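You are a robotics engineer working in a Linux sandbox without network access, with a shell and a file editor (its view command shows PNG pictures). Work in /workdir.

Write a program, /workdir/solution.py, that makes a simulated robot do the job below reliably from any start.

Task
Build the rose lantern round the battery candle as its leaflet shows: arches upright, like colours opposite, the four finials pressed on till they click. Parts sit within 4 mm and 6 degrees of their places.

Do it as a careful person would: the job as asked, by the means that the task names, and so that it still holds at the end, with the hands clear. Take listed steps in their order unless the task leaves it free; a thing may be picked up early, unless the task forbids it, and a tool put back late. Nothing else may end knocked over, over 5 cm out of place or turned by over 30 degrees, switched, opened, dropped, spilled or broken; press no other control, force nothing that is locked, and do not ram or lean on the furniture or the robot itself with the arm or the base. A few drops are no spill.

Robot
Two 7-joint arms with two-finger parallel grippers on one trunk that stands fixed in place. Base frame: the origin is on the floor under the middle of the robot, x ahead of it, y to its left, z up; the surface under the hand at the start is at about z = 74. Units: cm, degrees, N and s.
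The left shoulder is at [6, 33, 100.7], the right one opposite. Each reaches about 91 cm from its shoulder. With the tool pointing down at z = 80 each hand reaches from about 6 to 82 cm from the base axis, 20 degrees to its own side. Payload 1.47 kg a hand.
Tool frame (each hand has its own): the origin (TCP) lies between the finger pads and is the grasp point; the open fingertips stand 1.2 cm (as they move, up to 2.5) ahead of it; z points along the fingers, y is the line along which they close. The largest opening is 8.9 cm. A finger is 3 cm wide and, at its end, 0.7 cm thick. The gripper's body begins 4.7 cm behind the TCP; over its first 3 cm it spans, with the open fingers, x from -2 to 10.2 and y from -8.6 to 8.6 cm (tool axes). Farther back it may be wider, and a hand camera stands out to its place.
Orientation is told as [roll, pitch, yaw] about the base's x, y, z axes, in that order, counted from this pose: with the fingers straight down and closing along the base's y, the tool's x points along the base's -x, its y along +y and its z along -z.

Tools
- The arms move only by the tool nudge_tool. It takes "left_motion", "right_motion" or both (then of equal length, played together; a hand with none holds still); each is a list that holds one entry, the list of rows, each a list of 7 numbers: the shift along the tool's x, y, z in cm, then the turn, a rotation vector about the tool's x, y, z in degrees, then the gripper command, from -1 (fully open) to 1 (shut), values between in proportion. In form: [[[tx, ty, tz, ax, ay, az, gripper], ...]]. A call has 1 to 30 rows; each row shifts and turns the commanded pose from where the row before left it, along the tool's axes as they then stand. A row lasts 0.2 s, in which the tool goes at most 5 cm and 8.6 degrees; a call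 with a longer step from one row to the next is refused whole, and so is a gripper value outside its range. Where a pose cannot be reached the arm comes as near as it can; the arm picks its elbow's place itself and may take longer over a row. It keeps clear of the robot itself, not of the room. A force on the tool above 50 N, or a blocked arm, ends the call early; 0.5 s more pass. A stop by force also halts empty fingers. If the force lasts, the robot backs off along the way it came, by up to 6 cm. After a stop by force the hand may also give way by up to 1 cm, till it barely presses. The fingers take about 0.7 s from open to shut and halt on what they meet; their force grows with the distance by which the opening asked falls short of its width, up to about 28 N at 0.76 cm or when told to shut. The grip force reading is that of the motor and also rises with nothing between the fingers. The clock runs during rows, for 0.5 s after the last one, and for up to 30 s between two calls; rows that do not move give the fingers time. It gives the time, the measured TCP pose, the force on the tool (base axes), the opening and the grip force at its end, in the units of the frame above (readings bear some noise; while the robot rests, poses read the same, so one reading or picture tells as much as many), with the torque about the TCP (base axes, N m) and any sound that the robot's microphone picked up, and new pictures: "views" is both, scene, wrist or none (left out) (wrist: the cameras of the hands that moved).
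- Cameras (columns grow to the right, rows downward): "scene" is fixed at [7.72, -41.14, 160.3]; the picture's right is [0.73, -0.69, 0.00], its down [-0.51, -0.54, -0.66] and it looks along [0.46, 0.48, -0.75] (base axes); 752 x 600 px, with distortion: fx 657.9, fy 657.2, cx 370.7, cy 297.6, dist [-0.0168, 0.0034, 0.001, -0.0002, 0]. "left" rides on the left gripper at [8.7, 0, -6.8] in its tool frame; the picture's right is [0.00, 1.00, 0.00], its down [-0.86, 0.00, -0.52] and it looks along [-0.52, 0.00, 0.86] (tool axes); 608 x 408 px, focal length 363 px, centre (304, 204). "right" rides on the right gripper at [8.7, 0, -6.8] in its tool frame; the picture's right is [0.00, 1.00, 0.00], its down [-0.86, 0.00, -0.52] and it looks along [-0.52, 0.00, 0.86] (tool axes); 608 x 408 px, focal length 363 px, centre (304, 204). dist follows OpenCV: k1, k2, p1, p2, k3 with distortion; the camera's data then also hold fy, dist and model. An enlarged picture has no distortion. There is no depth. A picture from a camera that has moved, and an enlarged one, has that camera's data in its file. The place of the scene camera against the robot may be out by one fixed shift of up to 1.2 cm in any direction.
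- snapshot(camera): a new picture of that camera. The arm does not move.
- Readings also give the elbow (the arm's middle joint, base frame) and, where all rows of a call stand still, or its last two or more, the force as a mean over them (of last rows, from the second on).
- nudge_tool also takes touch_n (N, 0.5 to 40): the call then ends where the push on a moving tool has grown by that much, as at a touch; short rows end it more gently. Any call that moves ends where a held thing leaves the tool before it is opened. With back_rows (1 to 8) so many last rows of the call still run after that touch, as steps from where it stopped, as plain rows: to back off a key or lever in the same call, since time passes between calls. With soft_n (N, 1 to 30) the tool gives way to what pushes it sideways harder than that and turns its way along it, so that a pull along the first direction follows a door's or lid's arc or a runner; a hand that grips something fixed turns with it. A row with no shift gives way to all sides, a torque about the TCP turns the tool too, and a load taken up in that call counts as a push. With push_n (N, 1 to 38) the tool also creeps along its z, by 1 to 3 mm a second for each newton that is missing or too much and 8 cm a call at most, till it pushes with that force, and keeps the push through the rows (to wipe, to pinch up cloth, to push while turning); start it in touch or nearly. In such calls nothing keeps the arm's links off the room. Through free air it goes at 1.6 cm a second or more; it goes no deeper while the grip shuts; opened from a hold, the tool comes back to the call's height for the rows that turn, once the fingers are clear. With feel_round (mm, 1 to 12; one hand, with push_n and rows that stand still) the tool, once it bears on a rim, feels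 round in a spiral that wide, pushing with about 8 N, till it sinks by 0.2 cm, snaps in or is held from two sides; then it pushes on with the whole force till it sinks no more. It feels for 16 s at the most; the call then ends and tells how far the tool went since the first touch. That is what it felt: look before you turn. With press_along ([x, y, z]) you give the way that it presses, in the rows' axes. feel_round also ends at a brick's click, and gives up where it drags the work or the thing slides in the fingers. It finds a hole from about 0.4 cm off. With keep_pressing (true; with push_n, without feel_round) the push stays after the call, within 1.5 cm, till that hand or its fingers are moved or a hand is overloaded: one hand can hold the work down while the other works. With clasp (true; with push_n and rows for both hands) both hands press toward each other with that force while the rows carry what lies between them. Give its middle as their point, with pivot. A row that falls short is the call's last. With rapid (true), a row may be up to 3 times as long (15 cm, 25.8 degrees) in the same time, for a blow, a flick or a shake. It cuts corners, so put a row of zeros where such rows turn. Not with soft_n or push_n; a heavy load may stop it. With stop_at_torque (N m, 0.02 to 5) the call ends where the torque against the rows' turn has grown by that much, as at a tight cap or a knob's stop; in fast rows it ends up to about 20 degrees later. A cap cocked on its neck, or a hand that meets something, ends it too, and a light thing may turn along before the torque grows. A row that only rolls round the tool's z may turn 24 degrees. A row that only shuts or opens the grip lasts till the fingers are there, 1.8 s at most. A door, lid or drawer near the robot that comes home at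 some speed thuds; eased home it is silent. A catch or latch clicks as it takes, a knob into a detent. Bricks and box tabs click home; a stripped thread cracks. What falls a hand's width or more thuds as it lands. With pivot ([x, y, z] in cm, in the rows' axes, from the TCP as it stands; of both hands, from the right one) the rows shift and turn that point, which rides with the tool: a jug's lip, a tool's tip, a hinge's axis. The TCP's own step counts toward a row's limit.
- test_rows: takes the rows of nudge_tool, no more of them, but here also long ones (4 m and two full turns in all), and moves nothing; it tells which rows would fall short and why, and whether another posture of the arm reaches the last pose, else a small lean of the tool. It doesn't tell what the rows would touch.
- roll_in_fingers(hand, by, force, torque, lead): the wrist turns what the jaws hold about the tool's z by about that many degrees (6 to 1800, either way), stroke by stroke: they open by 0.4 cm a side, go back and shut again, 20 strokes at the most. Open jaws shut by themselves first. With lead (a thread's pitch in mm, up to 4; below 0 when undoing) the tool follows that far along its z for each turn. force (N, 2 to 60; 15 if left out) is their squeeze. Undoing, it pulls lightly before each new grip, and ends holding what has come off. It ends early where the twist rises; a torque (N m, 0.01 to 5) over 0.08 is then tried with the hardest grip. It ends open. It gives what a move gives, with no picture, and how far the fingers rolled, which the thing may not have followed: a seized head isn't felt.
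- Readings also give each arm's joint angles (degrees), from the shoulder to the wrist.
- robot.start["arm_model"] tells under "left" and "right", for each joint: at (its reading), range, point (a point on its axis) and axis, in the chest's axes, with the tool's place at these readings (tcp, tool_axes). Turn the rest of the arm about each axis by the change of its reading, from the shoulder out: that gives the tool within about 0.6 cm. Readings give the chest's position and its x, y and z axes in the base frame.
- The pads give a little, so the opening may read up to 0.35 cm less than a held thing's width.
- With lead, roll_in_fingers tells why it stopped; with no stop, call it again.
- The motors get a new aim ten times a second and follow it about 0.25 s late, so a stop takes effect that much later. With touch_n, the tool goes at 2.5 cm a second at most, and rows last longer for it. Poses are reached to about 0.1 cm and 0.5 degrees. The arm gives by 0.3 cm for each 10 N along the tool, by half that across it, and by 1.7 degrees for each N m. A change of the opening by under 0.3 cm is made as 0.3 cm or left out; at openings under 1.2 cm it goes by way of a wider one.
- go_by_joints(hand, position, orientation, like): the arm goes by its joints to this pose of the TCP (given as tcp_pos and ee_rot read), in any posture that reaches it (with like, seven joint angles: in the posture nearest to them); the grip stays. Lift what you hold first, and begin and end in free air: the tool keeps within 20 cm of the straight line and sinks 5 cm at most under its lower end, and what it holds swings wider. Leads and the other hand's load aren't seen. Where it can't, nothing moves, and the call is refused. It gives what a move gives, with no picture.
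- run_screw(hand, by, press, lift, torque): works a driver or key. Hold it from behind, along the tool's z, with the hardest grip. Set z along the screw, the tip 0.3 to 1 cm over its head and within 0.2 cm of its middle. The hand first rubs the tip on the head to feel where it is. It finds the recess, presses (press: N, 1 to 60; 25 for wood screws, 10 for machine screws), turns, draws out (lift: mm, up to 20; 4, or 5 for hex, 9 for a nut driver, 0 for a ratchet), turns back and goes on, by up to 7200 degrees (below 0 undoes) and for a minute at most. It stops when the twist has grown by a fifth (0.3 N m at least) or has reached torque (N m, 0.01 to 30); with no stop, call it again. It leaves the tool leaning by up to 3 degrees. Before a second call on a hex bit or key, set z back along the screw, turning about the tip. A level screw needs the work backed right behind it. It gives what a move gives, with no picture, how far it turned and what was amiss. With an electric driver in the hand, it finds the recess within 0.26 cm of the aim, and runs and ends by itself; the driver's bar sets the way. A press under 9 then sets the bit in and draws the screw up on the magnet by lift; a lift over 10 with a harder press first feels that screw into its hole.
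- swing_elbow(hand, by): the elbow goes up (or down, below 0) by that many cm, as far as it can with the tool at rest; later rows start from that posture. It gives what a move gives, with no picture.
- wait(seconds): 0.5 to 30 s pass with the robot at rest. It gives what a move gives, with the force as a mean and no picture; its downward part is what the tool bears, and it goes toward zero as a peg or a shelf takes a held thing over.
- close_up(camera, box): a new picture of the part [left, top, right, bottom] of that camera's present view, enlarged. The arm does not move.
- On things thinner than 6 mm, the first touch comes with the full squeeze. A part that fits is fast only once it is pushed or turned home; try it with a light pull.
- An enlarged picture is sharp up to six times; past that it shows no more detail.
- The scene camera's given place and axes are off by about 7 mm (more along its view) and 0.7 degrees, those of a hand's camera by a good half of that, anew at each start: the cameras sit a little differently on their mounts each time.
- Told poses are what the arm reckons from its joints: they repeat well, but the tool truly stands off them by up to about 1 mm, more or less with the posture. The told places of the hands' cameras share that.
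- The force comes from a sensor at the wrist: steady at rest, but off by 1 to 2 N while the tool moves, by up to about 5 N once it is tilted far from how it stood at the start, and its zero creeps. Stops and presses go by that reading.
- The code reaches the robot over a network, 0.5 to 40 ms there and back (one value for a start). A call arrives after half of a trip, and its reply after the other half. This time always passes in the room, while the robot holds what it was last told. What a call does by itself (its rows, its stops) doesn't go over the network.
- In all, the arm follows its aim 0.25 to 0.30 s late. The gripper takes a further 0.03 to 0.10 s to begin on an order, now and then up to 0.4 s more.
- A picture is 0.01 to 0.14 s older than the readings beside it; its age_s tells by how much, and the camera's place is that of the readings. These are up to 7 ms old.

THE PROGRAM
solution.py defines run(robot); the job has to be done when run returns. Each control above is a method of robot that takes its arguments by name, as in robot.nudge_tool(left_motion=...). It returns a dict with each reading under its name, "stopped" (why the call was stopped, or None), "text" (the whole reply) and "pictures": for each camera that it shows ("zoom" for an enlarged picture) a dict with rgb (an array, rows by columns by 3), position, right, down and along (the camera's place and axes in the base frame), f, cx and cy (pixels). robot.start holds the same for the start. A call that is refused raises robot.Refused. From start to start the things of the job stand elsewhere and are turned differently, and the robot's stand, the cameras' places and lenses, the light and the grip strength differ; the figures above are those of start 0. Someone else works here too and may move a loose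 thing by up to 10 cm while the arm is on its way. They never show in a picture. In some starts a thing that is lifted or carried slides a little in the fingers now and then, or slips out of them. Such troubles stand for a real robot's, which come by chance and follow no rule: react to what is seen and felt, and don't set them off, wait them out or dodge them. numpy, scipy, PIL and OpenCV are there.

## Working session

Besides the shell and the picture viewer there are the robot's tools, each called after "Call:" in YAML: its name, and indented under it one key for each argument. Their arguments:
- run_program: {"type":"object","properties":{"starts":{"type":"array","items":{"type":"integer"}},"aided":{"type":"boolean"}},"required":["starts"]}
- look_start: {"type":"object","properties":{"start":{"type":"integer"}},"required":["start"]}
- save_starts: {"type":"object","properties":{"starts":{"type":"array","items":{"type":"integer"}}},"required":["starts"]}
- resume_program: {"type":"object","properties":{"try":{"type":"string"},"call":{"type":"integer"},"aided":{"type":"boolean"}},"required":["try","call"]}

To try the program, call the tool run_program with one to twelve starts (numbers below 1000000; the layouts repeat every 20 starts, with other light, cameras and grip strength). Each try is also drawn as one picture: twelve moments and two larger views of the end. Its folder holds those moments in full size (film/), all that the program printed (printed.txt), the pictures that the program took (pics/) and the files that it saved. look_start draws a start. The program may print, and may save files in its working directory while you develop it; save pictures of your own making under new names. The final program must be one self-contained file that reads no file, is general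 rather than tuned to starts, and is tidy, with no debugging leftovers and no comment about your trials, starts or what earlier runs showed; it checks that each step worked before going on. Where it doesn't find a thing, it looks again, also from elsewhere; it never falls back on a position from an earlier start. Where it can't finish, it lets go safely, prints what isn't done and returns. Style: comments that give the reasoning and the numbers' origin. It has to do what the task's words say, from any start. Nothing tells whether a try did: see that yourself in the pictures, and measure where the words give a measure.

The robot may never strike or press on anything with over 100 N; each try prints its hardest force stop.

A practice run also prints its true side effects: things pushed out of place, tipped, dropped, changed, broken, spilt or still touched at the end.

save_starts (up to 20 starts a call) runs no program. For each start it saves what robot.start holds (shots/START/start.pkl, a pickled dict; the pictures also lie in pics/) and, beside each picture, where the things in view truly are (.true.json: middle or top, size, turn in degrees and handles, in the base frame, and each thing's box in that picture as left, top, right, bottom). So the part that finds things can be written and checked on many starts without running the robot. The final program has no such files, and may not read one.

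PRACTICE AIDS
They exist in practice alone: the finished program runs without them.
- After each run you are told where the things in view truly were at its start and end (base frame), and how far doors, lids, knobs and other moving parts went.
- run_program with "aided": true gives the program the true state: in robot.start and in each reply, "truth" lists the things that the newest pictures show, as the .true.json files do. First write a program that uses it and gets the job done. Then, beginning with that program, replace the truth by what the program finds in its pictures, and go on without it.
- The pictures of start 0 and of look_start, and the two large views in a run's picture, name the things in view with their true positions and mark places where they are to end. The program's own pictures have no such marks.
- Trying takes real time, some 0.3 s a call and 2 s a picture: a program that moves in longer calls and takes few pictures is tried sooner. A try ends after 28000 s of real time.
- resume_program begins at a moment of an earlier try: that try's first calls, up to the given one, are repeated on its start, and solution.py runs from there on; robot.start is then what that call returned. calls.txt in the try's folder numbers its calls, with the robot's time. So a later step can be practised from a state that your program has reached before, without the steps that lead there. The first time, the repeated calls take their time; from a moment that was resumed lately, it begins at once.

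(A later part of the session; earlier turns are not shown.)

```bash
cd /workdir && cat src/d_vision.py
```

```text
# ---------------------------------------------------------------- seeing

def first_hit(eye, points, boxes):
    """Where the way from the eye (0) to each point (1) first meets a box. Boxes shrink a hair to show their faces."""
    result = np.full(len(points), np.inf)
    for pose, half in boxes:
        start, way = (eye - pose.p) @ pose.R, (points - eye) @ pose.R + 1e-9
        a, b = (0.02 - half - start) / way, (half - 0.02 - start) / way
        enter, leave = np.minimum(a, b).max(1), np.maximum(a, b).min(1)
        result = np.where((enter < leave) & (leave > 0), np.minimum(result, enter), result)
    return result


def hidden(eye, points, boxes):
    return first_hit(eye, points, boxes) < 1


class View:
    """A picture of a hand's camera."""

    def __init__(self, picture, hand, hands):
        u, _, v = np.linalg.svd(np.stack([picture["right"], picture["down"], picture["along"]], 1))
        self.told, self.hand = Pose(picture["position"], u @ v), hand
        self.f, self.centre = picture["f"], np.array([picture["cx"], picture["cy"]]) - 0.5
        self.rgb = picture["rgb"].astype(np.float32)
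        self.size = np.array(self.rgb.shape[1::-1])
        self.slack = np.zeros(6)    # what the arm stands off its reading in this posture
        self.hands = [(h.pose @ box, half) for h in hands for box, half in hand_boxes(h.opening, h is not hand)]
        self.masks = {}

    @property
    def camera(self):
        off = self.hand.mount + self.slack
        return self.told @ Pose(off[:3], from_rotvec(off[3:]))

    def pixels(self, points):
        seen = self.camera.inverse().at(points)
        return self.centre + self.f * seen[..., :2] / np.maximum(seen[..., 2:], 0.1)

    def on_level(self, pixels, z):
        """Where the rays of these pixels meet that height."""
        camera, flat = self.camera, (np.asarray(pixels) - self.centre) / self.f
        rays = np.concatenate([flat, np.ones_like(flat[..., :1])], -1) @ camera.R.T
        return camera.p + rays * (z - camera.p[2]) / np.minimum(rays[..., 2:], -0.01)

    def shows(self, points, boxes=()):
        uv = self.pixels(points)
        return (uv > 3).all(1) & (uv < self.size - 4).all(1) & ~hidden(self.camera.p, points, [*self.hands, *boxes])

    def mask(self, colour):
        """1 where the picture has that colour. Bounds lie midway between the kit's measured hues and saturations."""
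        if not self.masks:
            balanced = cv2.GaussianBlur(self.rgb, (0, 0), 0.8) * self.hand.balance.astype(np.float32)
            hue, sat, value = cv2.split(cv2.cvtColor(balanced, cv2.COLOR_RGB2HSV))
            r, g, b = cv2.split(balanced / np.maximum(value, 1)[..., None])
            hue = wrap(hue)
            grid = np.stack(np.meshgrid(*(np.arange(2, n, 4) for n in self.size)), -1)
            free = ~hidden(self.camera.p, self.on_level(grid, TABLE).reshape(-1, 3), self.hands)
            free = cv2.erode(free.reshape(grid.shape[:2]).astype(np.uint8), np.ones((3, 3)))
            self.masks = {name: mask.astype(np.float32) for name, mask in dict(
                free=cv2.resize(free, tuple(self.size), interpolation=cv2.INTER_NEAREST),
                teal=(r - b < -0.05) & (g - b > -0.07) & (sat < 0.22) & (value > 85),
                dark=(value < 102) & (sat < 0.25),
                pale=(value > 112) & (sat < 0.24) & (r - b > -0.04) & (r - g < 0.11),
                wax=(value > 55) & (sat < 0.26) & (r - b > -0.01) & (r - g < 0.16),    # pale, but also in shade
                white=(value > 115) & (sat < 0.24) & (r - b > -0.03) & (r - g < 0.11),
                cream=(value > 100) & (sat < 0.26) & (r - b > 0.04) & (r - g < 0.11),
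                pink=(np.abs(hue + 12) < 18) & (sat > 0.13) & (sat < 0.42) & (value > 70),
                wood=(np.abs(hue - 35) < 12) & (sat > 0.22) & (sat < 0.62) & (value > 40),
                gold=(np.abs(hue - 43) < 9) & (sat > 0.47) & (value > 45),
                brass=(np.abs(hue - 42) < 16) & (sat > 0.12) & (value > 30),    # gold, but also in glare and shade
                red=(np.abs(hue + 9) < 14) & (sat > 0.45),
                green=(np.abs(hue - 150) < 22) & (sat > 0.27) & (value < 130)).items()}
        return self.masks[colour]


def sample(image, pixels):
    return cv2.remap(image, pixels.astype(np.float32), None, cv2.INTER_LINEAR)


class Freedom:
    """Parts that move as one in a fit, by about so many cm and degrees along and about a frame's axes."""

    def __init__(self, parts, shift, swing, frame=None, above=0.0):
        self.parts, self.frame = parts, frame or parts[0].pose
        self.above = above    # edges under this height may be hidden in the rack
        self.sigma = np.r_[shift, np.radians(swing)]
        self.moved = np.zeros(6)

    def move(self, by):
        frame = self.frame @ Pose(by[:3], from_rotvec(by[3:]))
        for part in self.parts:
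            part.pose = frame @ self.frame.inverse() @ part.pose
        self.frame, self.moved = frame, self.moved + by


class Edges:
    """A part's edges in one view: the contrast along short lines across them, and how poses would shift them."""
    STEPS = np.arange(-24, 25)
    SPAN = 18    # steps that make up the reach

    def __init__(self, view, part, freedom, boxes, reach):
        camera, frame = view.camera, freedom.frame
        edges = part.shape.edges(part.pose.inverse().at(camera.p))
        points, ways = part.pose.at(edges[:, :3]), edges[:, 3:] @ part.pose.R.T
        shown = view.shows(points, boxes) & (points[:, 2] > freedom.above) \
            & (np.abs((unit(points - camera.p) * ways).sum(1)) < 0.99)
        points, ways, self.part, self.count = points[shown], ways[shown], part, shown.sum()
        if not self.count:
            return
        self.at, seen = view.pixels(points), camera.inverse().at(points)
        along = unit(view.pixels(points + 0.01 * ways) - self.at)
        self.across = along[:, ::-1] * [1, -1]
        self.scale = view.f / np.median(seen[:, 2])    # pixels per cm
        self.step = max(reach * self.scale, 2.2) / self.SPAN
        lines = self.at[:, None] + self.step * self.STEPS[:, None] * self.across[:, None]
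        image = cv2.GaussianBlur(view.rgb, (0, 0), max(0.6 * self.step, 0.4))
        profile = np.mean([sample(image, lines + k * max(self.step, 1) * along[:, None]) for k in range(-2, 3)], 0)
        width = max(0.6 / self.step, 1.0)
        slope = ndimage.gaussian_filter1d(profile, width, axis=1, order=1, mode="nearest")
        self.contrast = np.linalg.norm(slope, axis=2) * width * 2.5    # about the height of a sharp step
        # An edge counts only with the part's colour beside it, and a faint one nearly as much as a strong one.
        own = ndimage.maximum_filter1d(sample(view.mask(part.shape.colour), lines + 0), 2 * int(3 * width) + 1)
        self.merit = (0.25 + 0.75 * own) * self.contrast / (self.contrast + 10)
        self.merit *= ((lines > 1) & (lines < view.size - 2)).all(2)
        pull = np.c_[self.across, -(self.across * seen[:, :2]).sum(1) / seen[:, 2]] * view.f / seen[:, 2:]
        self.by_camera = -np.c_[pull, np.cross(seen, pull)]
        pull = pull @ camera.R.T @ frame.R
        self.by_part = np.c_[pull, np.cross(frame.inverse().at(points), pull)]

    def score(self, moves, of_camera):
        shifts = moves @ (self.by_camera if of_camera else self.by_part).T
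        k = np.clip(np.rint(shifts / self.step), self.STEPS[0], self.STEPS[-1]).astype(int)
        return self.merit[np.arange(self.count), k - self.STEPS[0]].sum(1)

    def nearest(self):
        """How many pixels each edge lies off the model, and that edge's merit."""
        c, rows = self.contrast, np.arange(self.count)
        peaks = self.merit[:, 1:-1] * (c[:, 1:-1] >= c[:, :-2]) * (c[:, 1:-1] > c[:, 2:])
        k = (peaks * np.exp(-(self.STEPS[1:-1] / self.SPAN) ** 2)).argmax(1) + 1
        a, b, d = c[rows, k - 1], c[rows, k], c[rows, k + 1]
        fine = np.clip(0.5 * (a - d) / np.minimum(a - 2 * b + d, -1e-6), -1, 1)
        return (self.STEPS[k] + fine) * self.step, peaks[rows, k - 1]


def search(edges, so_far, sigma, breadth, of_camera=False):
    """The small move that lays the most of these edges on the pictures': random tries, ever closer round the best."""
    chance, best, spread = np.random.default_rng(0), np.zeros(6), sigma * breadth
    for _ in range(5 if edges else 0):
        moves = np.vstack([best, best + spread * chance.standard_normal((700, 6))])
        merit = sum(e.score(moves, of_camera) for e in edges) / sum(e.count for e in edges)
        best = moves[(merit - 0.004 * (((so_far + moves) / sigma) ** 2).sum(1)).argmax()]
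        spread = spread * 0.55
    return best


def fit(views, freedoms, others=(), reach=0.8, slack=0.03, calibrate=False):
    """Moves the parts till their edges lie on those in the pictures; gives the share of edges found, by part and freedom.

    A search within the reach (cm) finds the right edges, then robust least squares settles on them.
    slack is how far each camera may stand off its reading; with calibrate its mount is fitted too.
    """
    parts = [part for freedom in freedoms for part in freedom.parts]
    slack = np.outer(np.broadcast_to(slack, len(views)), [1, 1, 1, 1 / 35, 1 / 35, 1 / 35])    # 35 cm: a usual lever

    def measure(chosen, within, seen=views):
        boxes = [box for part in {*parts, *others} for box in part.boxes(solid=True)]
        found = [(i, j, Edges(view, part, freedom, boxes, within)) for i, view in enumerate(seen)
                 for j, freedom in enumerate(chosen) for part in freedom.parts]
        return [entry for entry in found if entry[2].count]

    # A view with much slack is first laid onto what the others show.
    firm = [view for view, play in zip(views, slack) if play[0] < 0.1]
    for seen, within in [(firm, reach)] * (len(firm) < len(views)) + [(views, reach), (views, reach / 2.5)]:
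        for freedom in freedoms:
            edges = [entry[2] for entry in measure([freedom], within, seen)]
            freedom.move(search(edges, freedom.moved, freedom.sigma, within / reach))
        for view, play in zip(views, slack):
            if view not in firm:
                edges = [entry[2] for entry in measure(freedoms, within, [view])]
                view.slack += search(edges, view.slack, play, within / reach, of_camera=True)

    mount = [0.4] * 3 + [0.008] * 3 if calibrate else [1e-6] * 6    # the mount's stated error
    sigma = np.concatenate([*(freedom.sigma for freedom in freedoms), *slack, mount])
    for within in (0.3, 0.2, 0.12, 0.07) if calibrate else (0.14, 0.08, 0.06):
        entries = measure(freedoms, within)
        if not entries:
            return dict.fromkeys((*parts, *freedoms), 0.0)
        rows = []
        for i, j, e in entries:
            J = np.zeros((e.count, len(sigma) // 6, 6))
            J[:, j], J[:, len(freedoms) + i], J[:, -1] = e.by_part, e.by_camera, e.by_camera
            off, merit = e.nearest()
            merit = merit * min(np.sqrt(40 / e.count), 1)    # the points of one part err together
            rows.append(np.c_[J.reshape(e.count, -1), off, merit, np.full(e.count, e.step * e.SPAN)])
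        rows = np.vstack(rows)
        J, (off, merit, span) = rows[:, :-3], rows[:, -3:].T
        so_far = np.concatenate([f.moved for f in freedoms] + [v.slack for v in views] + [views[0].hand.mount * calibrate])
        change = np.zeros(len(sigma))
        for tolerance in (0.8, 0.5, 0.35, 0.25):
            weight = (merit / (0.2 * span) / (1 + ((off - J @ change) / (tolerance * span)) ** 2)) ** 2 / 2
            change = np.linalg.solve(J.T @ (J * weight[:, None]) + np.diag(sigma ** -2.0),
                                     J.T @ (weight * off) - so_far / sigma ** 2)
        change = change.reshape(-1, 6)
        for freedom, by in zip(freedoms, change):
            freedom.move(by)
        for view, by in zip(views, change[len(freedoms):]):
            view.slack += by
        views[0].hand.mount += change[-1]

    tally = {key: np.array([0.0, 4.0]) for key in (*parts, *freedoms)}    # what hardly shows gets a low share
    for _, j, e in measure(freedoms, 0.1):
        off, merit = e.nearest()
        for key in (e.part, freedoms[j]):
            tally[key] += ((np.abs(off) < 0.6 + 0.035 * e.scale) & (merit > 0.3)).sum(), e.count
    return {key: found / count for key, (found, count) in tally.items()}


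# ---------------------------------------------------------------- finding

CELL = 0.25    # the maps' grain
UNSEEN = [(Pose([60, 0, TABLE]), np.array([42, 120, 17.0])),    # what may stand on the table,
          (Pose([95, 0, TABLE]), np.array([15, 120, 28.0]))]    # and along its back
GROUND = np.stack(np.meshgrid(np.arange(20, 96, CELL), np.arange(-62, 52, CELL), [0.0], indexing="ij"), -1)[:, :, 0]


def map_index(points):
    """Column and row in a map."""
    return (points - GROUND[0, 0])[..., 1::-1] / CELL


def level_map(views, colour, heights):
    """For each spot over the table, the share of the looks at these heights that show the colour."""
    hits, looks = 0, 1e-3
    for view, z in itertools.product(views, heights):
        uv = view.pixels(GROUND + z * Z)
        hits = hits + sample(view.mask(colour) * view.mask("free"), uv)
        looks = looks + sample(view.mask("free"), uv)
    return (hits / looks).astype(np.float32)


def mean_at(level, offsets):
    """The map's mean over these offsets from each spot."""
    k = np.rint(np.asarray(offsets)[:, :2] / CELL).astype(int)
    half = np.abs(k).max()
    kernel = np.zeros((2 * half + 1,) * 2, np.float32)
    np.add.at(kernel, tuple((k + half).T), 1 / len(k))
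    return cv2.filter2D(level, -1, kernel, borderType=cv2.BORDER_CONSTANT)


def best_spots(scores, yaws, least, apart, z):
    """Upright poses at the peaks of score maps (one for each yaw), the best first."""
    scores = np.array(scores)
    top, poses = scores.max(0), []
    while top.max() > least and len(poses) < 12:
        # The middle of the peak's plateau.
        i = np.unravel_index(top.argmax(), top.shape)
        p = GROUND[(top > top[i] - 0.03) & (flat_distance(GROUND, GROUND[i]) < 1.2)].mean(0)
        poses.append(upright(p + z * Z, yaws[scores[:, i[0], i[1]].argmax()]))
        top[flat_distance(GROUND, p) < apart] = 0
    return poses


def find_squares(views, z, half, window):
    """Dark squares whose top is at that height, with a window, without one, or either (None)."""
    dark, yaws = level_map(views, "dark", [z]), np.arange(0, 90, 5)
    side = np.c_[np.ones(9), np.linspace(-1, 1, 9), np.zeros(9)]
    rims = [np.vstack([side @ turn(Z, yaw + a).T for a in (0, 90, 180, 270)]) for yaw in yaws]
    middle = mean_at(dark, circle(2.6))
    odd = 0 if window is None else 0.6 * (middle if window else 1 - middle)
    return best_spots([mean_at(dark, rim * (half - 0.5)) - 0.7 * mean_at(dark, rim * (half + 0.7)) - odd
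                       for rim in rims], yaws, 0.35, 9, z)


def find_candles(views):
    z = TABLE + TRAY_FLOOR
    pale = level_map(views, "pale", [z + CANDLE_BODY - 0.3])
    return best_spots([mean_at(pale, circle(1.4)) - 1.5 * mean_at(pale, circle(2.8))], [0], 0.4, 4, z)


def find_posts(views):
    z = TABLE + RACK_FLOOR
    wood = level_map(views, "wood", z + np.array([3, 5, 7, 9, 11])) - 0.3 * level_map(views, "wood", [z + 15])
    return best_spots([mean_at(wood, circle(0.4)) - mean_at(wood, circle(2.6))], [0], 0.4, 3.5, z)


def find_panels(views, colour):
    """The plain rim of a panel: its top and, lower down, its two sides."""
    z, yaws = TABLE + RACK_FLOOR, np.arange(0, 180, 4)
    top, sides = level_map(views, colour, [z + PANEL_HIGH - 0.5]), level_map(views, colour, z + np.array([4, 6, 8]))
    top = 0.6 * top - 0.3 * level_map(views, colour, [z + PANEL_HIGH + 2])
    ways = [turn(Z, yaw)[:, 0] for yaw in yaws]
    return best_spots([mean_at(top, np.outer(np.linspace(-3.6, 3.6, 15), way))
                       + 0.4 * mean_at(sides, np.outer([-3.6, 3.6], way)) for way in ways], yaws, 0.33, 6, z)


def find_finials(views):
    """Only their places: which way they point takes a closer look."""
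    gold = level_map(views, "gold", [TABLE + 1.1])
    return best_spots([mean_at(gold, circle(0.45)) - 0.8 * mean_at(gold, circle(1.9))], [0], 0.45, 1.6, TABLE)


def find_patches(views, colour, z, but=()):
    """The map's spots [n, 3] of each patch of that colour that is bigger than a hand, outside those boxes."""
    level = level_map(views, colour, [z]) > 0.3
    for pose, half in but:
        level &= (np.abs(pose.inverse().at(GROUND)) > half)[..., :2].any(-1)
    level = cv2.morphologyEx(level.astype(np.uint8), cv2.MORPH_OPEN, np.ones((3, 3)))
    labels, count = ndimage.label(cv2.morphologyEx(level, cv2.MORPH_CLOSE, np.ones((5, 5))))
    return [spots for spots in (GROUND[labels == i + 1] for i in range(count)) if len(spots) * CELL ** 2 > 45]


def keep_to_table(views):
    """Blanks what lies beyond the table's edges: the floor has the posts' colour."""
    table = np.zeros(GROUND.shape[:2], np.float32)
    spots = np.vstack([GROUND[0, :1], *find_patches(views, "teal", TABLE)])
    cv2.fillConvexPoly(table, cv2.convexHull(map_index(spots[1:] if len(spots) > 1 else spots).astype(np.int32)), 1)
    for view in views:
        pixels = np.stack(np.meshgrid(*map(np.arange, view.size)), -1)
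        view.mask("free")[:] *= sample(table, map_index(view.on_level(pixels, TABLE)))


def box_round(spots, high):
    (x, y), size, yaw = cv2.minAreaRect(spots[:, :2].astype(np.float32))
    return upright([x, y, TABLE + high / 2], yaw), np.r_[size, high] / 2


def leaflet_box(spots):
    """The leaflet's board is 42 cm wide and 30 long, and leans back by about 30 degrees from the patch's near side."""
    hull = cv2.convexHull(spots[:, :2].astype(np.float32), clockwise=False)[:, 0]
    hull = cv2.approxPolyDP(hull[:, None], 0.8, True)[:, 0]
    a, b = max(zip(hull, np.roll(hull, -1, 0)), key=lambda side: side[0][1] - side[1][1] - side[0][0])
    foot, half = upright(np.r_[a, TABLE], heading(a - b) - 90), np.array([3, 22, 16])
    along = foot.inverse().at(spots)
    along = along[along[:, 0] < 6, 1]
    return foot @ Pose(0 * Z, turn(Y, 26)) @ Pose([half[0], (along.min() + along.max()) / 2, half[2]]), half


def find_scenery(views, rack_at):
    """Boxes for what stands about (leaflet, rack, shirts, the tray's rim), and for the rack's and tray's floors."""
    boxes, floors = [], []
    for spots in find_patches(views, "pink", TABLE + RAIL_TOP):
        pose, half = box_round(spots, RAIL_TOP)
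        if np.abs(half[:2] - 12).max() < 2.5:    # the tray is 25 by 23 cm
            floors.append(box_round(spots, TRAY_FLOOR))
            for axis, s in itertools.product((X, Y), (-1, 1)):
                boxes.append((pose @ Pose(s * axis * (half - 0.3)), half * (1 - axis) + 0.3 * axis))
    shirts = [box_round(spots, 6.5) for spots in find_patches(views, "cream", TABLE + 0.5, floors)
              if flat_distance(spots.mean(0), rack_at) > 20 and spots[:, 0].min() < 66]
    white = find_patches(views, "white", TABLE + 0.5, floors + shirts)
    boards = [leaflet_box(spots) for spots in white if spots[:, 0].min() > 60 and np.ptp(spots[:, 1]) > 28]
    rack = [spots for spots in white if flat_distance(spots.mean(0), rack_at) < 15]    # the panels' shade may split it
    if rack:
        boxes.append(box_round(np.vstack(rack), RACK_TOP))
        floors.append(box_round(np.vstack(rack), RACK_FLOOR))
    return boxes + shirts + (boards or UNSEEN[1:]), floors


def lying(shape, ground):
    """A long part on its side, its middle over the ground pose, pointing along that pose's x."""
    R = turn(Y, 90) @ turn(Z, 90 * (shape in PANELS))
    corners = shape.corners() @ R.T
    return ground @ Pose([-corners[:, 0].max() / 2, 0, -corners[:, 2].min()], R)


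def finial_pose(view, near, floor):
    """The finial nearest to that spot, standing or lying, whichever outline covers its gold best; or None."""
    scale = view.f / np.linalg.norm(near - view.camera.p)
    grain = min(16 / scale, 1)    # 16 px a cm are enough here
    gold = cv2.resize(view.mask("gold") * view.mask("free"), None, fx=grain, fy=grain, interpolation=cv2.INTER_AREA)
    gold = ndimage.binary_fill_holes(cv2.morphologyEx(gold, cv2.MORPH_CLOSE, np.ones((5, 5))) > 0.5)
    labels, count = ndimage.label(gold)
    blobs = [(np.argwhere(labels == i + 1)[:, ::-1].mean(0), labels == i + 1) for i in range(count)]
    blobs = [(view.on_level((at + 0.5) / grain - 0.5, floor + 0.9), at, blob) for at, blob in blobs
             if blob.sum() > 1.2 * (scale * grain) ** 2]
    if not blobs:
        return None
    spot, at, blob = min(blobs, key=lambda entry: flat_distance(entry[0], near))
    rings = np.array([circle(r) + z * Z for r, z in FINIAL.lathes[0]])
    best = (0.7, None)
    for pose in [upright(spot - 0.9 * Z)] + [lying(FINIAL, upright(spot - 0.9 * Z, yaw)) for yaw in range(0, 360, 10)]:
        for _ in range(2):    # the second time with the outline's middle on the blob's
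            outline, uv = np.zeros(blob.shape, np.uint8), (view.pixels(pose.at(rings)) + 0.5) * grain - 0.5
            for pair in np.concatenate([uv[:-1], uv[1:]], 1):
                cv2.fillConvexPoly(outline, cv2.convexHull(np.rint(16 * pair).astype(np.int32)), 1, cv2.LINE_8, 4)
            middle = np.argwhere(outline)[:, ::-1].mean(0) if outline.any() else at
            pose = pose.moved(spot - view.on_level((middle + 0.5) / grain - 0.5, spot[2]))
        overlap = (blob & (outline > 0)).sum() / (blob | (outline > 0)).sum()
        best = max(best, (overlap, pose), key=lambda entry: entry[0])
    return best[1]


class Evidence:
    """What the pictures say about a stray part's pose: colour that no known thing accounts for speaks for it."""
    GRAIN = 2    # pixels

    def __init__(self, views, shape, known, scenery):
        self.shape, self.views, self.maps = shape, views, []
        self.solids = [box for part in known for box in part.boxes(solid=True)] + scenery
        for view in views:
            size = tuple(view.size // self.GRAIN)
            flat = (self.GRAIN * np.stack(np.meshgrid(*map(np.arange, size)), -1) + 0.5 - view.centre) / view.f
            rays = view.camera.at(np.c_[flat.reshape(-1, 2), np.ones(np.prod(size))])

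            def depth(boxes):
                return np.minimum(first_hit(view.camera.p, rays, boxes), 99).reshape(size[::-1]).astype(np.float32)

            maps = {"depth": depth(self.solids + view.hands)}
            for colour, _, _ in shape.spots:
                # Known parts of that colour, printed things and the robot may show it too.
                alike_ = [box for part in known for box in part.boxes() if colour in LOOKS[part.shape]]
                alike_ += [box for box in scenery if box[1][2] > 3 or colour == "pale"] + view.hands
                known_ = depth([(pose, half + 0.2) for pose, half in alike_]) < 99
                mask, free = (cv2.resize(view.mask(c), size, interpolation=cv2.INTER_AREA) for c in (colour, "free"))
                maps[colour] = ((2 * mask - 1 - mask * known_) * free).astype(np.float32)
            self.maps.append(maps)

    def at(self, points, colour, blur):
        """From -1 (not that colour) to 1, over all views; hidden points count as 0. blur is in cm."""
        total, seen = 0, 0.7
        for view, maps in zip(self.views, self.maps):
            local = view.camera.inverse().at(points).astype(np.float32)
            uv = (view.centre - 0.5 + view.f * local[..., :2] / np.maximum(local[..., 2:], 0.1)) / self.GRAIN
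            image = cv2.GaussianBlur(maps[colour], (0, 0), blur * view.f / self.GRAIN / (view.camera.p[2] - TABLE))
            shown = sample(maps["depth"], uv) > local[..., 2] - 0.5
            total, seen = total + shown * sample(image, uv), seen + shown
        return total / seen

    def score(self, p, R, blur):
        total, weights = 0, 0
        for colour, weight, spots in self.shape.spots:
            points = spots @ R.transpose(0, 2, 1) + p[:, None]
            total = total + (weight * self.at(points, colour, blur) - 3 * np.maximum(TABLE - points[..., 2], 0)).sum(1)
            weights += abs(weight) * len(spots)
        return total / weights

    def poses(self, near=None, reach=9):
        """The likeliest poses, the best first: many random ones through spots of its colour, each climbing on its own."""
        chance, (colour, _, spots) = np.random.default_rng(0), self.shape.spots[0]
        space = GROUND[::2, ::2].reshape(-1, 3) + (TABLE + np.r_[0.3:4:0.7, 4.5:16:1.2])[:, None, None] * Z
        space = space[:, slice(None) if near is None else flat_distance(space[0], near) < reach]
        hull = np.hstack([self.at(layer, colour, 0.15) for layer in np.array_split(space, 4, axis=1)])
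        seeds = space[hull > max(0.6 * hull.max(), 0.2)]
        if not len(seeds):
            return []
        n, middle = 6000, spots.mean(0)
        # Mostly it rests on one of its faces.
        R = Rotation.from_euler("zyz", chance.integers(0, 4, (n, 3)) * 90 + chance.uniform(0, 90, (n, 3)) * [0, 0, 1],
                                degrees=True).as_matrix()
        R = from_rotvec(chance.normal(0, 1, (n, 3)) * chance.choice([0, 0.15, 0.6], (n, 1))) @ R
        p = chance.choice(seeds, n) - (R @ chance.choice(spots, n)[..., None])[..., 0]
        best = np.argsort(-self.score(p, R, 0.4))[:90]
        p, R, size = p[best], R[best], np.linalg.norm(spots - middle, axis=1).max()
        for step in np.geomspace(0.9, 0.07, 22):
            moves = chance.normal(0, step, (len(p), 30, 6))
            moves[:, 0] = 0
            turned = from_rotvec(moves[..., 3:].reshape(-1, 3) / size).reshape(len(p), -1, 3, 3) @ R[:, None]
            if 0.15 < step < 0.4:    # end for end, since the ends differ but little
                turned[:, 1:3] = R[:, None] @ [turn(X, 180), turn(Y, 180)]
                moves[:, 1:3] = 0
            moved = (p + R @ middle)[:, None] + moves[..., :3] - turned @ middle
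            score = self.score(moved.reshape(-1, 3), turned.reshape(-1, 3, 3), max(step / 2, 0.1)).reshape(len(p), -1)
            kept = np.argsort(-score.max(1))[:max(int(0.9 * len(p)), 12)]
            p, R = moved[kept, score.argmax(1)[kept]], turned[kept, score.argmax(1)[kept]]
        return [(merit, Pose(*pose)) for merit, *pose in zip(score.max(1)[kept], p, R)]
```

```bash
cd /workdir && cat src/e_grips.py src/f_cell.py
```

```text
# ---------------------------------------------------------------- grips

class Grip:
    """A way to hold a part: the tool's pose in the part's frame, the width held, and how unwelcome it is."""

    def __init__(self, pose, width, spare, cost):
        self.pose, self.width, self.cost = pose, width, cost
        self.opening = width + 2 * spare
        self.balls = hand_balls(self.opening)
        self.balls[:, 3] += 0.6 * (self.balls[:, 2] < -3.5)    # only the fingers may come really close to things


def high_grip(at, tilt, width):
    """The middle of the pads, 0.8 cm ahead of the TCP, on a point. Tilting buys reach and costs view."""
    R = tool_axes(0, tilt)
    return Grip(Pose(at - 0.8 * R[:, 2], R), width, 0.8, (tilt / 32) ** 2)


def low_grip(at, tilt, width, yaw=0, frame=Pose(0 * Z), spare=0.8, cost=0.0):
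    """The pads' lowest edge or corner on a point. A pad is 3.2 cm wide, its corners are rounded by 0.45."""
    R = tool_axes(yaw, tilt)
    corner = np.array([-1.15 if tilt >= 0 else 1.15, 0, finger_tip(width + 2 * spare) - 0.45])
    aside = turn(Z, yaw) @ X * -corner[0] * max(1 - abs(tilt) / 42, 0)    # a pad that lies flat is centred
    return Grip(frame @ Pose(at + 0.45 * Z + aside - R @ corner, R), width, spare, cost + (tilt / 32) ** 2)


def make_grips():
    standing = {
        # Above the recess's rim or, next to the tray's wall, above that.
        CANDLE: [low_grip(z * Z, tilt, CANDLE_WIDE, cost=z) for tilt in (0, 20, 35) for z in (0.7, 1.1)],
        POST: [high_grip((POST_SHOULDER - 1.5) * Z, tilt, POST_WIDE) for tilt in (0, 15, 27, 36)],
        # A tilted hand holds a panel toward its camera's side, to stay off the post behind it.
        RED: [high_grip(np.array([-tilt / 45, 0, PANEL_HIGH - 0.7]), tilt, PANEL_THICK) for tilt in (0, 18, 30, 40)],
        CROWN: [low_grip(np.array([0, s * (6 - CROWN_BAR / 2), 0.05]), tilt, CROWN_BAR)
                for tilt in (0, 15, 30) for s in (-1, 1)],
        FINIAL: [low_grip(0.55 * Z, tilt, FINIAL_WIDE) for tilt in (0, 16, 30, 42)]}
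    standing[GREEN] = standing[RED]
    ground = lying(FINIAL, Pose(0 * Z)).inverse()
    # To carry a lying finial: by its sides or its ends. Near the tray's wall the fingers open less and stand aside.
    carrying = {FINIAL: [low_grip(0.3 * Z + aside * turn(Z, yaw)[:, 0], tilt, FINIAL_LONG if yaw % 180 else FINIAL_WIDE,
                                  yaw, ground, spare, (yaw % 180) / 45 + abs(aside) - 2 * spare + 1.6)
                         for yaw in (0, 90, 180, 270) for spare in (0.8, 0.45)
                         for tilt, aside in ((0, 0), (0, -0.9), (0, 0.9), (22, 0), (42, 0))]}
    # To stand it up: the tool swings from 60 degrees on one side to 30 on the other, as far as the table lets it.
    raising = {FINIAL: [low_grip(np.array([0.25, 0, 0.15]), 60, FINIAL_WIDE, 0, ground, cost=-3.5)]}
    return standing, carrying, raising


STANDING_GRIPS, CARRYING_GRIPS, RAISING_GRIPS = make_grips()


def stands(pose):
    return pose.R[2, 2] > 0.8


def levelled(pose):
    """A panel leans by 2 degrees in its slot; the pads stand it upright on its foot as they shut."""
    return upright(pose.p, pose.yaw) if stands(pose) else pose


def alike(shape, pose):
    """The poses in which the part looks the same."""
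    return [pose @ upright(0 * Z, a) for a in shape.turns] if stands(pose) else [pose]


def backed_off(tool, by):
    return tool @ Pose(-by * Z)


def effort(hand, tools, balls, rise, boxes):
    """What it costs to work at each tool pose, come to it from behind and lift from it (inf: can't be done)."""
    poses = [(tool, backed_off(tool, 4.5), tool.moved(rise * Z)) for tool in tools]
    gap = clearance(carried(balls, [pose for three in poses for pose in three]), boxes).reshape(-1, 3).min(1)
    cost, fitting = np.full(len(tools), np.inf), np.flatnonzero(gap > 0.1)
    if len(fitting):
        q, strain = hand.arm.solve([pose for i in fitting for pose in poses[i]])
        gap = np.minimum(gap[fitting], clearance(hand.arm.balls(q), boxes).reshape(-1, 3).min(1) - 1)
        cost[fitting] = (strain + (q[:, 6] / 2.5) ** 2).reshape(-1, 3).max(1) \
            + np.where(gap > 0.1, 0.5 / np.maximum(gap, 0.1), np.inf)
    for i in fitting:
        # A wrist far over on the other side gets in the other arm's way.
        cost[i] += (max(-hand.sign * backed_off(tools[i], 20).p[1], 0) / 18) ** 2
        cost[i] += 5 * sum(np.linalg.norm(tools[i].p - bad.p) < within and angle_of(tools[i].R.T @ bad.R) < 12
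                           for bad, within in hand.shunned)
    return cost


# ---------------------------------------------------------------- what stands where

KIT = {CANDLE: 1, POST: 4, RED: 2, GREEN: 2, CROWN: 1, FINIAL: 4}
TABLE_BOX = (Pose([60, 0, TABLE - 10.6]), np.array([42, 120, 10.0]))    # 6 mm low: fingertips work close to it
SHELF_BOX = (Pose([100, 0, 140]), np.array([22, 120, 20.0]))


class Cell:
    """The robot and what it knows of the table."""

    def __init__(self, robot):
        self.robot, self.reply = robot, robot.start
        self.hands = []
        self.hands += [Hand(self, "left"), Hand(self, "right")]
        self.scenery, self.floors, self.rails, self.bare = UNSEEN, [], [], None
        self.plinth, self.rack_at = None, None
        self.loose, self.mounted = [], {}    # mounted: each part's place in the plinth's frame

    def note(self, reply):
        self.reply = reply
        return reply

    def lantern(self):
        return [self.plinth, *self.mounted] if self.plinth else []

    def standing(self):
        return self.lantern() + self.loose

    def obstacles(self, but=None):
        return [TABLE_BOX, SHELF_BOX, *self.scenery, *self.rails * (but is None or but.shape is not CROWN),
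                *(box for part in self.standing() if part is not but for box in part.boxes())]

    def floor_at(self, p):
        spot = np.r_[p[:2], TABLE + 0.2, 0][None]
        return TABLE + max([2 * box[1][2] for box in self.floors if clearance(spot, [box]) < 0], default=0)

    def put_lantern(self, pose):
        self.plinth.pose = upright(np.r_[pose.p[:2], TABLE + PLINTH_HIGH], pose.yaw)
        for part, slot in self.mounted.items():
            part.pose = self.plinth.pose @ slot

    def lantern_freedom(self, rise=0.08):
        """The lantern stands level on the table; it only seems to rise and lean by what an arm is off its reading."""
        self.put_lantern(self.plinth.pose)
        return Freedom(self.lantern(), [0.2, 0.2, rise], [0.15, 0.15, 1.0])

    def begin(self):
        """Both hands go up, back from the leaflet, and into the posture that the plans assume."""
        for hand in self.hands:
            hand.go(hand.aim.at_height(max(hand.aim.p[2], 104)), 3)
            hand.go(Pose([min(hand.aim.p[0], 40), hand.aim.p[1], 106], hand.aim.R), 3)
        for hand in sorted(self.hands, key=lambda hand: -abs(hand.aim.p[1])):
            hand.rest()

    def look_round(self, round_):
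        """Three pictures from each empty hand, 40 cm over the table; from other places in each round."""
        views, (dx, dy) = [], [(0, 0), (2, 5), (-2, -6), (3, -3)][round_ % 4]
        strip = GROUND[(np.abs(GROUND[..., 0] - 38) < 6) & (np.abs(GROUND[..., 1]) < 30)][::7] + TABLE * Z
        for hand in self.hands:
            if hand.load:
                continue
            hand.other.rest()
            hand.grip(FULL_OPEN)
            own = []
            for x, y, yaw, tilt in ((51, 3, -25, 33), (58, 25, 0, 40), (46, 29, 0, 27)):
                hand.travel(Pose([x + dx, (y + dy) * hand.sign, 104], tool_axes(180 + yaw * hand.sign, tilt)))
                own.append(hand.look())
            # The strip along the table's near edge is mostly bare: its colour tells the camera's cast and gain.
            table = [sample(view.rgb, view.pixels(strip)[None])[0][view.shows(strip)] for view in own]
            hand.balance = np.array([135, 150, 150]) / np.median(np.vstack(table), 0)
            views += own
        keep_to_table(views)
        return views

    def calibrate(self, hand):
        """Finds how the camera sits on its mount: only the right answer shows the plinth in one place from all sides."""
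        hand.other.rest()
        self.put_lantern(self.plinth.pose)
        p, views = self.plinth.pose.p, []
        outward = heading(p - hand.arm.shoulder)
        for yaw, tilt, away in ((0, 35, 17), (75, 12, 12), (115, 25, 19), (-115, 25, 19), (-75, 12, 12), (0, 5, 11)):
            # Nearest to the wished view among those in reach and clear of things; the plinth shows between the fingers.
            choices = [(more + 2 * far, Pose(p - (away + far) * R[:, 2] - 2 * R[:, 0], R))
                       for more in (0, 10, 20, 30) for far in (0, 3, 6, 10)
                       for R in [tool_axes(outward + 180 + yaw * (1 - more / 50), tilt + more * (tilt < 30))]]
            tools = [tool for _, tool in choices]
            cost = effort(hand, tools, hand.balls() + [0, 0, 0, 1.5], 0, self.obstacles()) + [c / 10 for c, _ in choices]
            with contextlib.suppress(NoWay):
                hand.travel_to_best(tools, cost)
                views.append(hand.look(self.plinth.corners()))
        if len(views) < 3:
            raise NoWay(f"the {hand.side} hand can't get round the plinth")
        poses = []
        for view in views:    # each on its own first, since the mount may be out by more than the edges' spacing
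            part = Part(PLINTH, self.plinth.pose)
            if fit([view], [Freedom([part], [0.6, 0.6, 0.2], [0.4, 0.4, 2])], self.loose, reach=1.5)[part] < 0.5:
                raise Trouble("the plinth isn't where it was")
            poses.append(part.pose)
        # In each view, mount and plinth together must account for the offset seen.
        A = np.vstack([np.hstack([view.camera.R, -np.eye(3, 2)]) for view in views])
        b = np.concatenate([self.plinth.pose.p - pose.p for pose in poses])
        x = np.linalg.solve(A.T @ A + np.diag([0.02] * 3 + [0.001] * 2), A.T @ b)
        hand.mount[:3] += x[:3]
        self.plinth.pose = upright(self.plinth.pose.p + np.r_[x[3:], 0], poses[0].yaw)
        share = fit(views, [self.lantern_freedom(0.01)], self.loose, reach=0.3, calibrate=True)[self.plinth]
        if share < 0.7:
            raise Trouble(f"the {hand.side} camera's views of the plinth don't agree")
        hand.calibrated = True

    def verified(self, views, parts, shift, swing):
        """Fits parts that move as one in the three views that show them best; gives the first one's share."""
        corners = parts[0].corners()
        best = sorted(views, key=lambda v: flat_distance(v.camera.p, corners.mean(0)) / 60 - v.shows(corners).mean())[:3]
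        for view in best:
            view.slack[:] = 0
        others = [part for part in self.standing() if part.shape is not parts[0].shape or part in self.mounted]
        above = (TABLE + RACK_TOP) * (parts[0].shape in RACKED and stands(parts[0].pose))
        freedom = Freedom(parts, shift, swing, above=above)
        return fit(best, [freedom], others, reach=1.2, slack=0.08)[freedom]

    def find_plinth(self, views):
        """By the plinth's top or, once that is covered, by the crown's; what is mounted tells which way round."""
        crown = [slot for part, slot in self.mounted.items() if part.shape is CROWN]
        top = TABLE + PLINTH_HIGH
        poses = find_squares(views, top + crown[0].p[2] + CROWN_THICK, 6, True) if crown \
            else find_squares(views, top, 6.5, None if self.mounted else False)
        before, best = self.plinth, (0.4, None)
        self.plinth = None
        for pose in poses[:3]:
            for turned in alike(PLINTH, pose.at_height(top)) if self.mounted else [pose]:
                parts = [Part(PLINTH, turned)] + [Part(part.shape, turned @ slot) for part, slot in self.mounted.items()]
                share = self.verified(views, parts, [0.5, 0.5, 0.05], [0.1, 0.1, 3])
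                if before:
                    share += 0.03 * np.cos(np.radians(turned.yaw - before.pose.yaw))
                best = max(best, (share, parts[0].pose), key=lambda entry: entry[0])
        self.plinth = before
        if best[1] is None:
            raise Trouble("the plinth isn't to be seen")
        self.plinth = before or Part(PLINTH, None)
        self.put_lantern(best[1])

    def missing(self, shape):
        used = [*self.mounted, *(hand.load for hand in self.hands if hand.load)]
        return KIT[shape] - sum(part.shape is shape for part in used)

    def find_loose(self, views):
        """Of each kind, the likeliest parts that aren't yet mounted or held."""
        finders = {POST: (find_posts, [0.7, 0.7, 12], 0.55),
                   RED: (lambda views: find_panels(views, "red"), [2, 0.5, 3], 0.45),
                   GREEN: (lambda views: find_panels(views, "green"), [2, 0.5, 3], 0.45),
                   CROWN: (lambda views: [pose.moved(-CROWN_THICK * Z) for pose in
                                          find_squares(views, TABLE + RAIL_TOP + CROWN_THICK, 6, True)], [0.5, 0.5, 3], 0.55),
                   CANDLE: (find_candles, [0.3, 0.3, 1], 0.55)}
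        self.loose = []
        for shape, (finder, swing, least) in finders.items():
            found = []
            for pose in finder(views) if self.missing(shape) else ():
                if self.in_the_open(pose.p, shape):
                    part = Part(shape, pose)
                    found.append((self.verified(views, [part], [0.4, 0.4, 0.15], swing), part))
            found.sort(key=lambda entry: -entry[0])
            self.loose += [part for share, part in found[:self.missing(shape)] if share > least]
            if shape is GREEN:
                racked = [part.pose.p for part in self.loose]
                self.rack_at = np.mean(racked, 0) if racked else self.rack_at
                self.scenery, self.floors = find_scenery(views, self.rack_at)
        for part in self.loose:    # the two rails under the crown, whichever way they run
            if part.shape is CROWN and self.floor_at(part.pose.p) == TABLE + TRAY_FLOOR:
                self.rails = [(part.pose.at_height(TABLE), np.array([*half, RAIL_TOP])) for half in ((3.3, 6.4), (6.4, 3.3))]
        flames = [part.pose.p for part in self.standing() if part.shape is CANDLE]
        spots = [pose.p for pose in find_finials(views)
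                 if self.in_the_open(pose.p, FINIAL) and all(flat_distance(pose.p, p) > 2 for p in flames)]
        self.loose += [Part(FINIAL, upright(np.r_[p[:2], self.floor_at(p)])) for p in spots[:self.missing(FINIAL)]]

    def in_the_open(self, p, shape):
        """Not a mounted part, nor a picture on the leaflet or the rose on the shirt."""
        if self.mounted and np.abs(self.plinth.pose.inverse().at(p)[:2]).max() < 6.5:
            return False
        tall = [(pose, half) for pose, half in self.scenery if half[2] > 3 and self.scenery is not UNSEEN]
        return all(clearance(np.r_[p[:2], z, 0][None], tall) > 0 for z in TABLE + np.arange(1, 26, 3))
```

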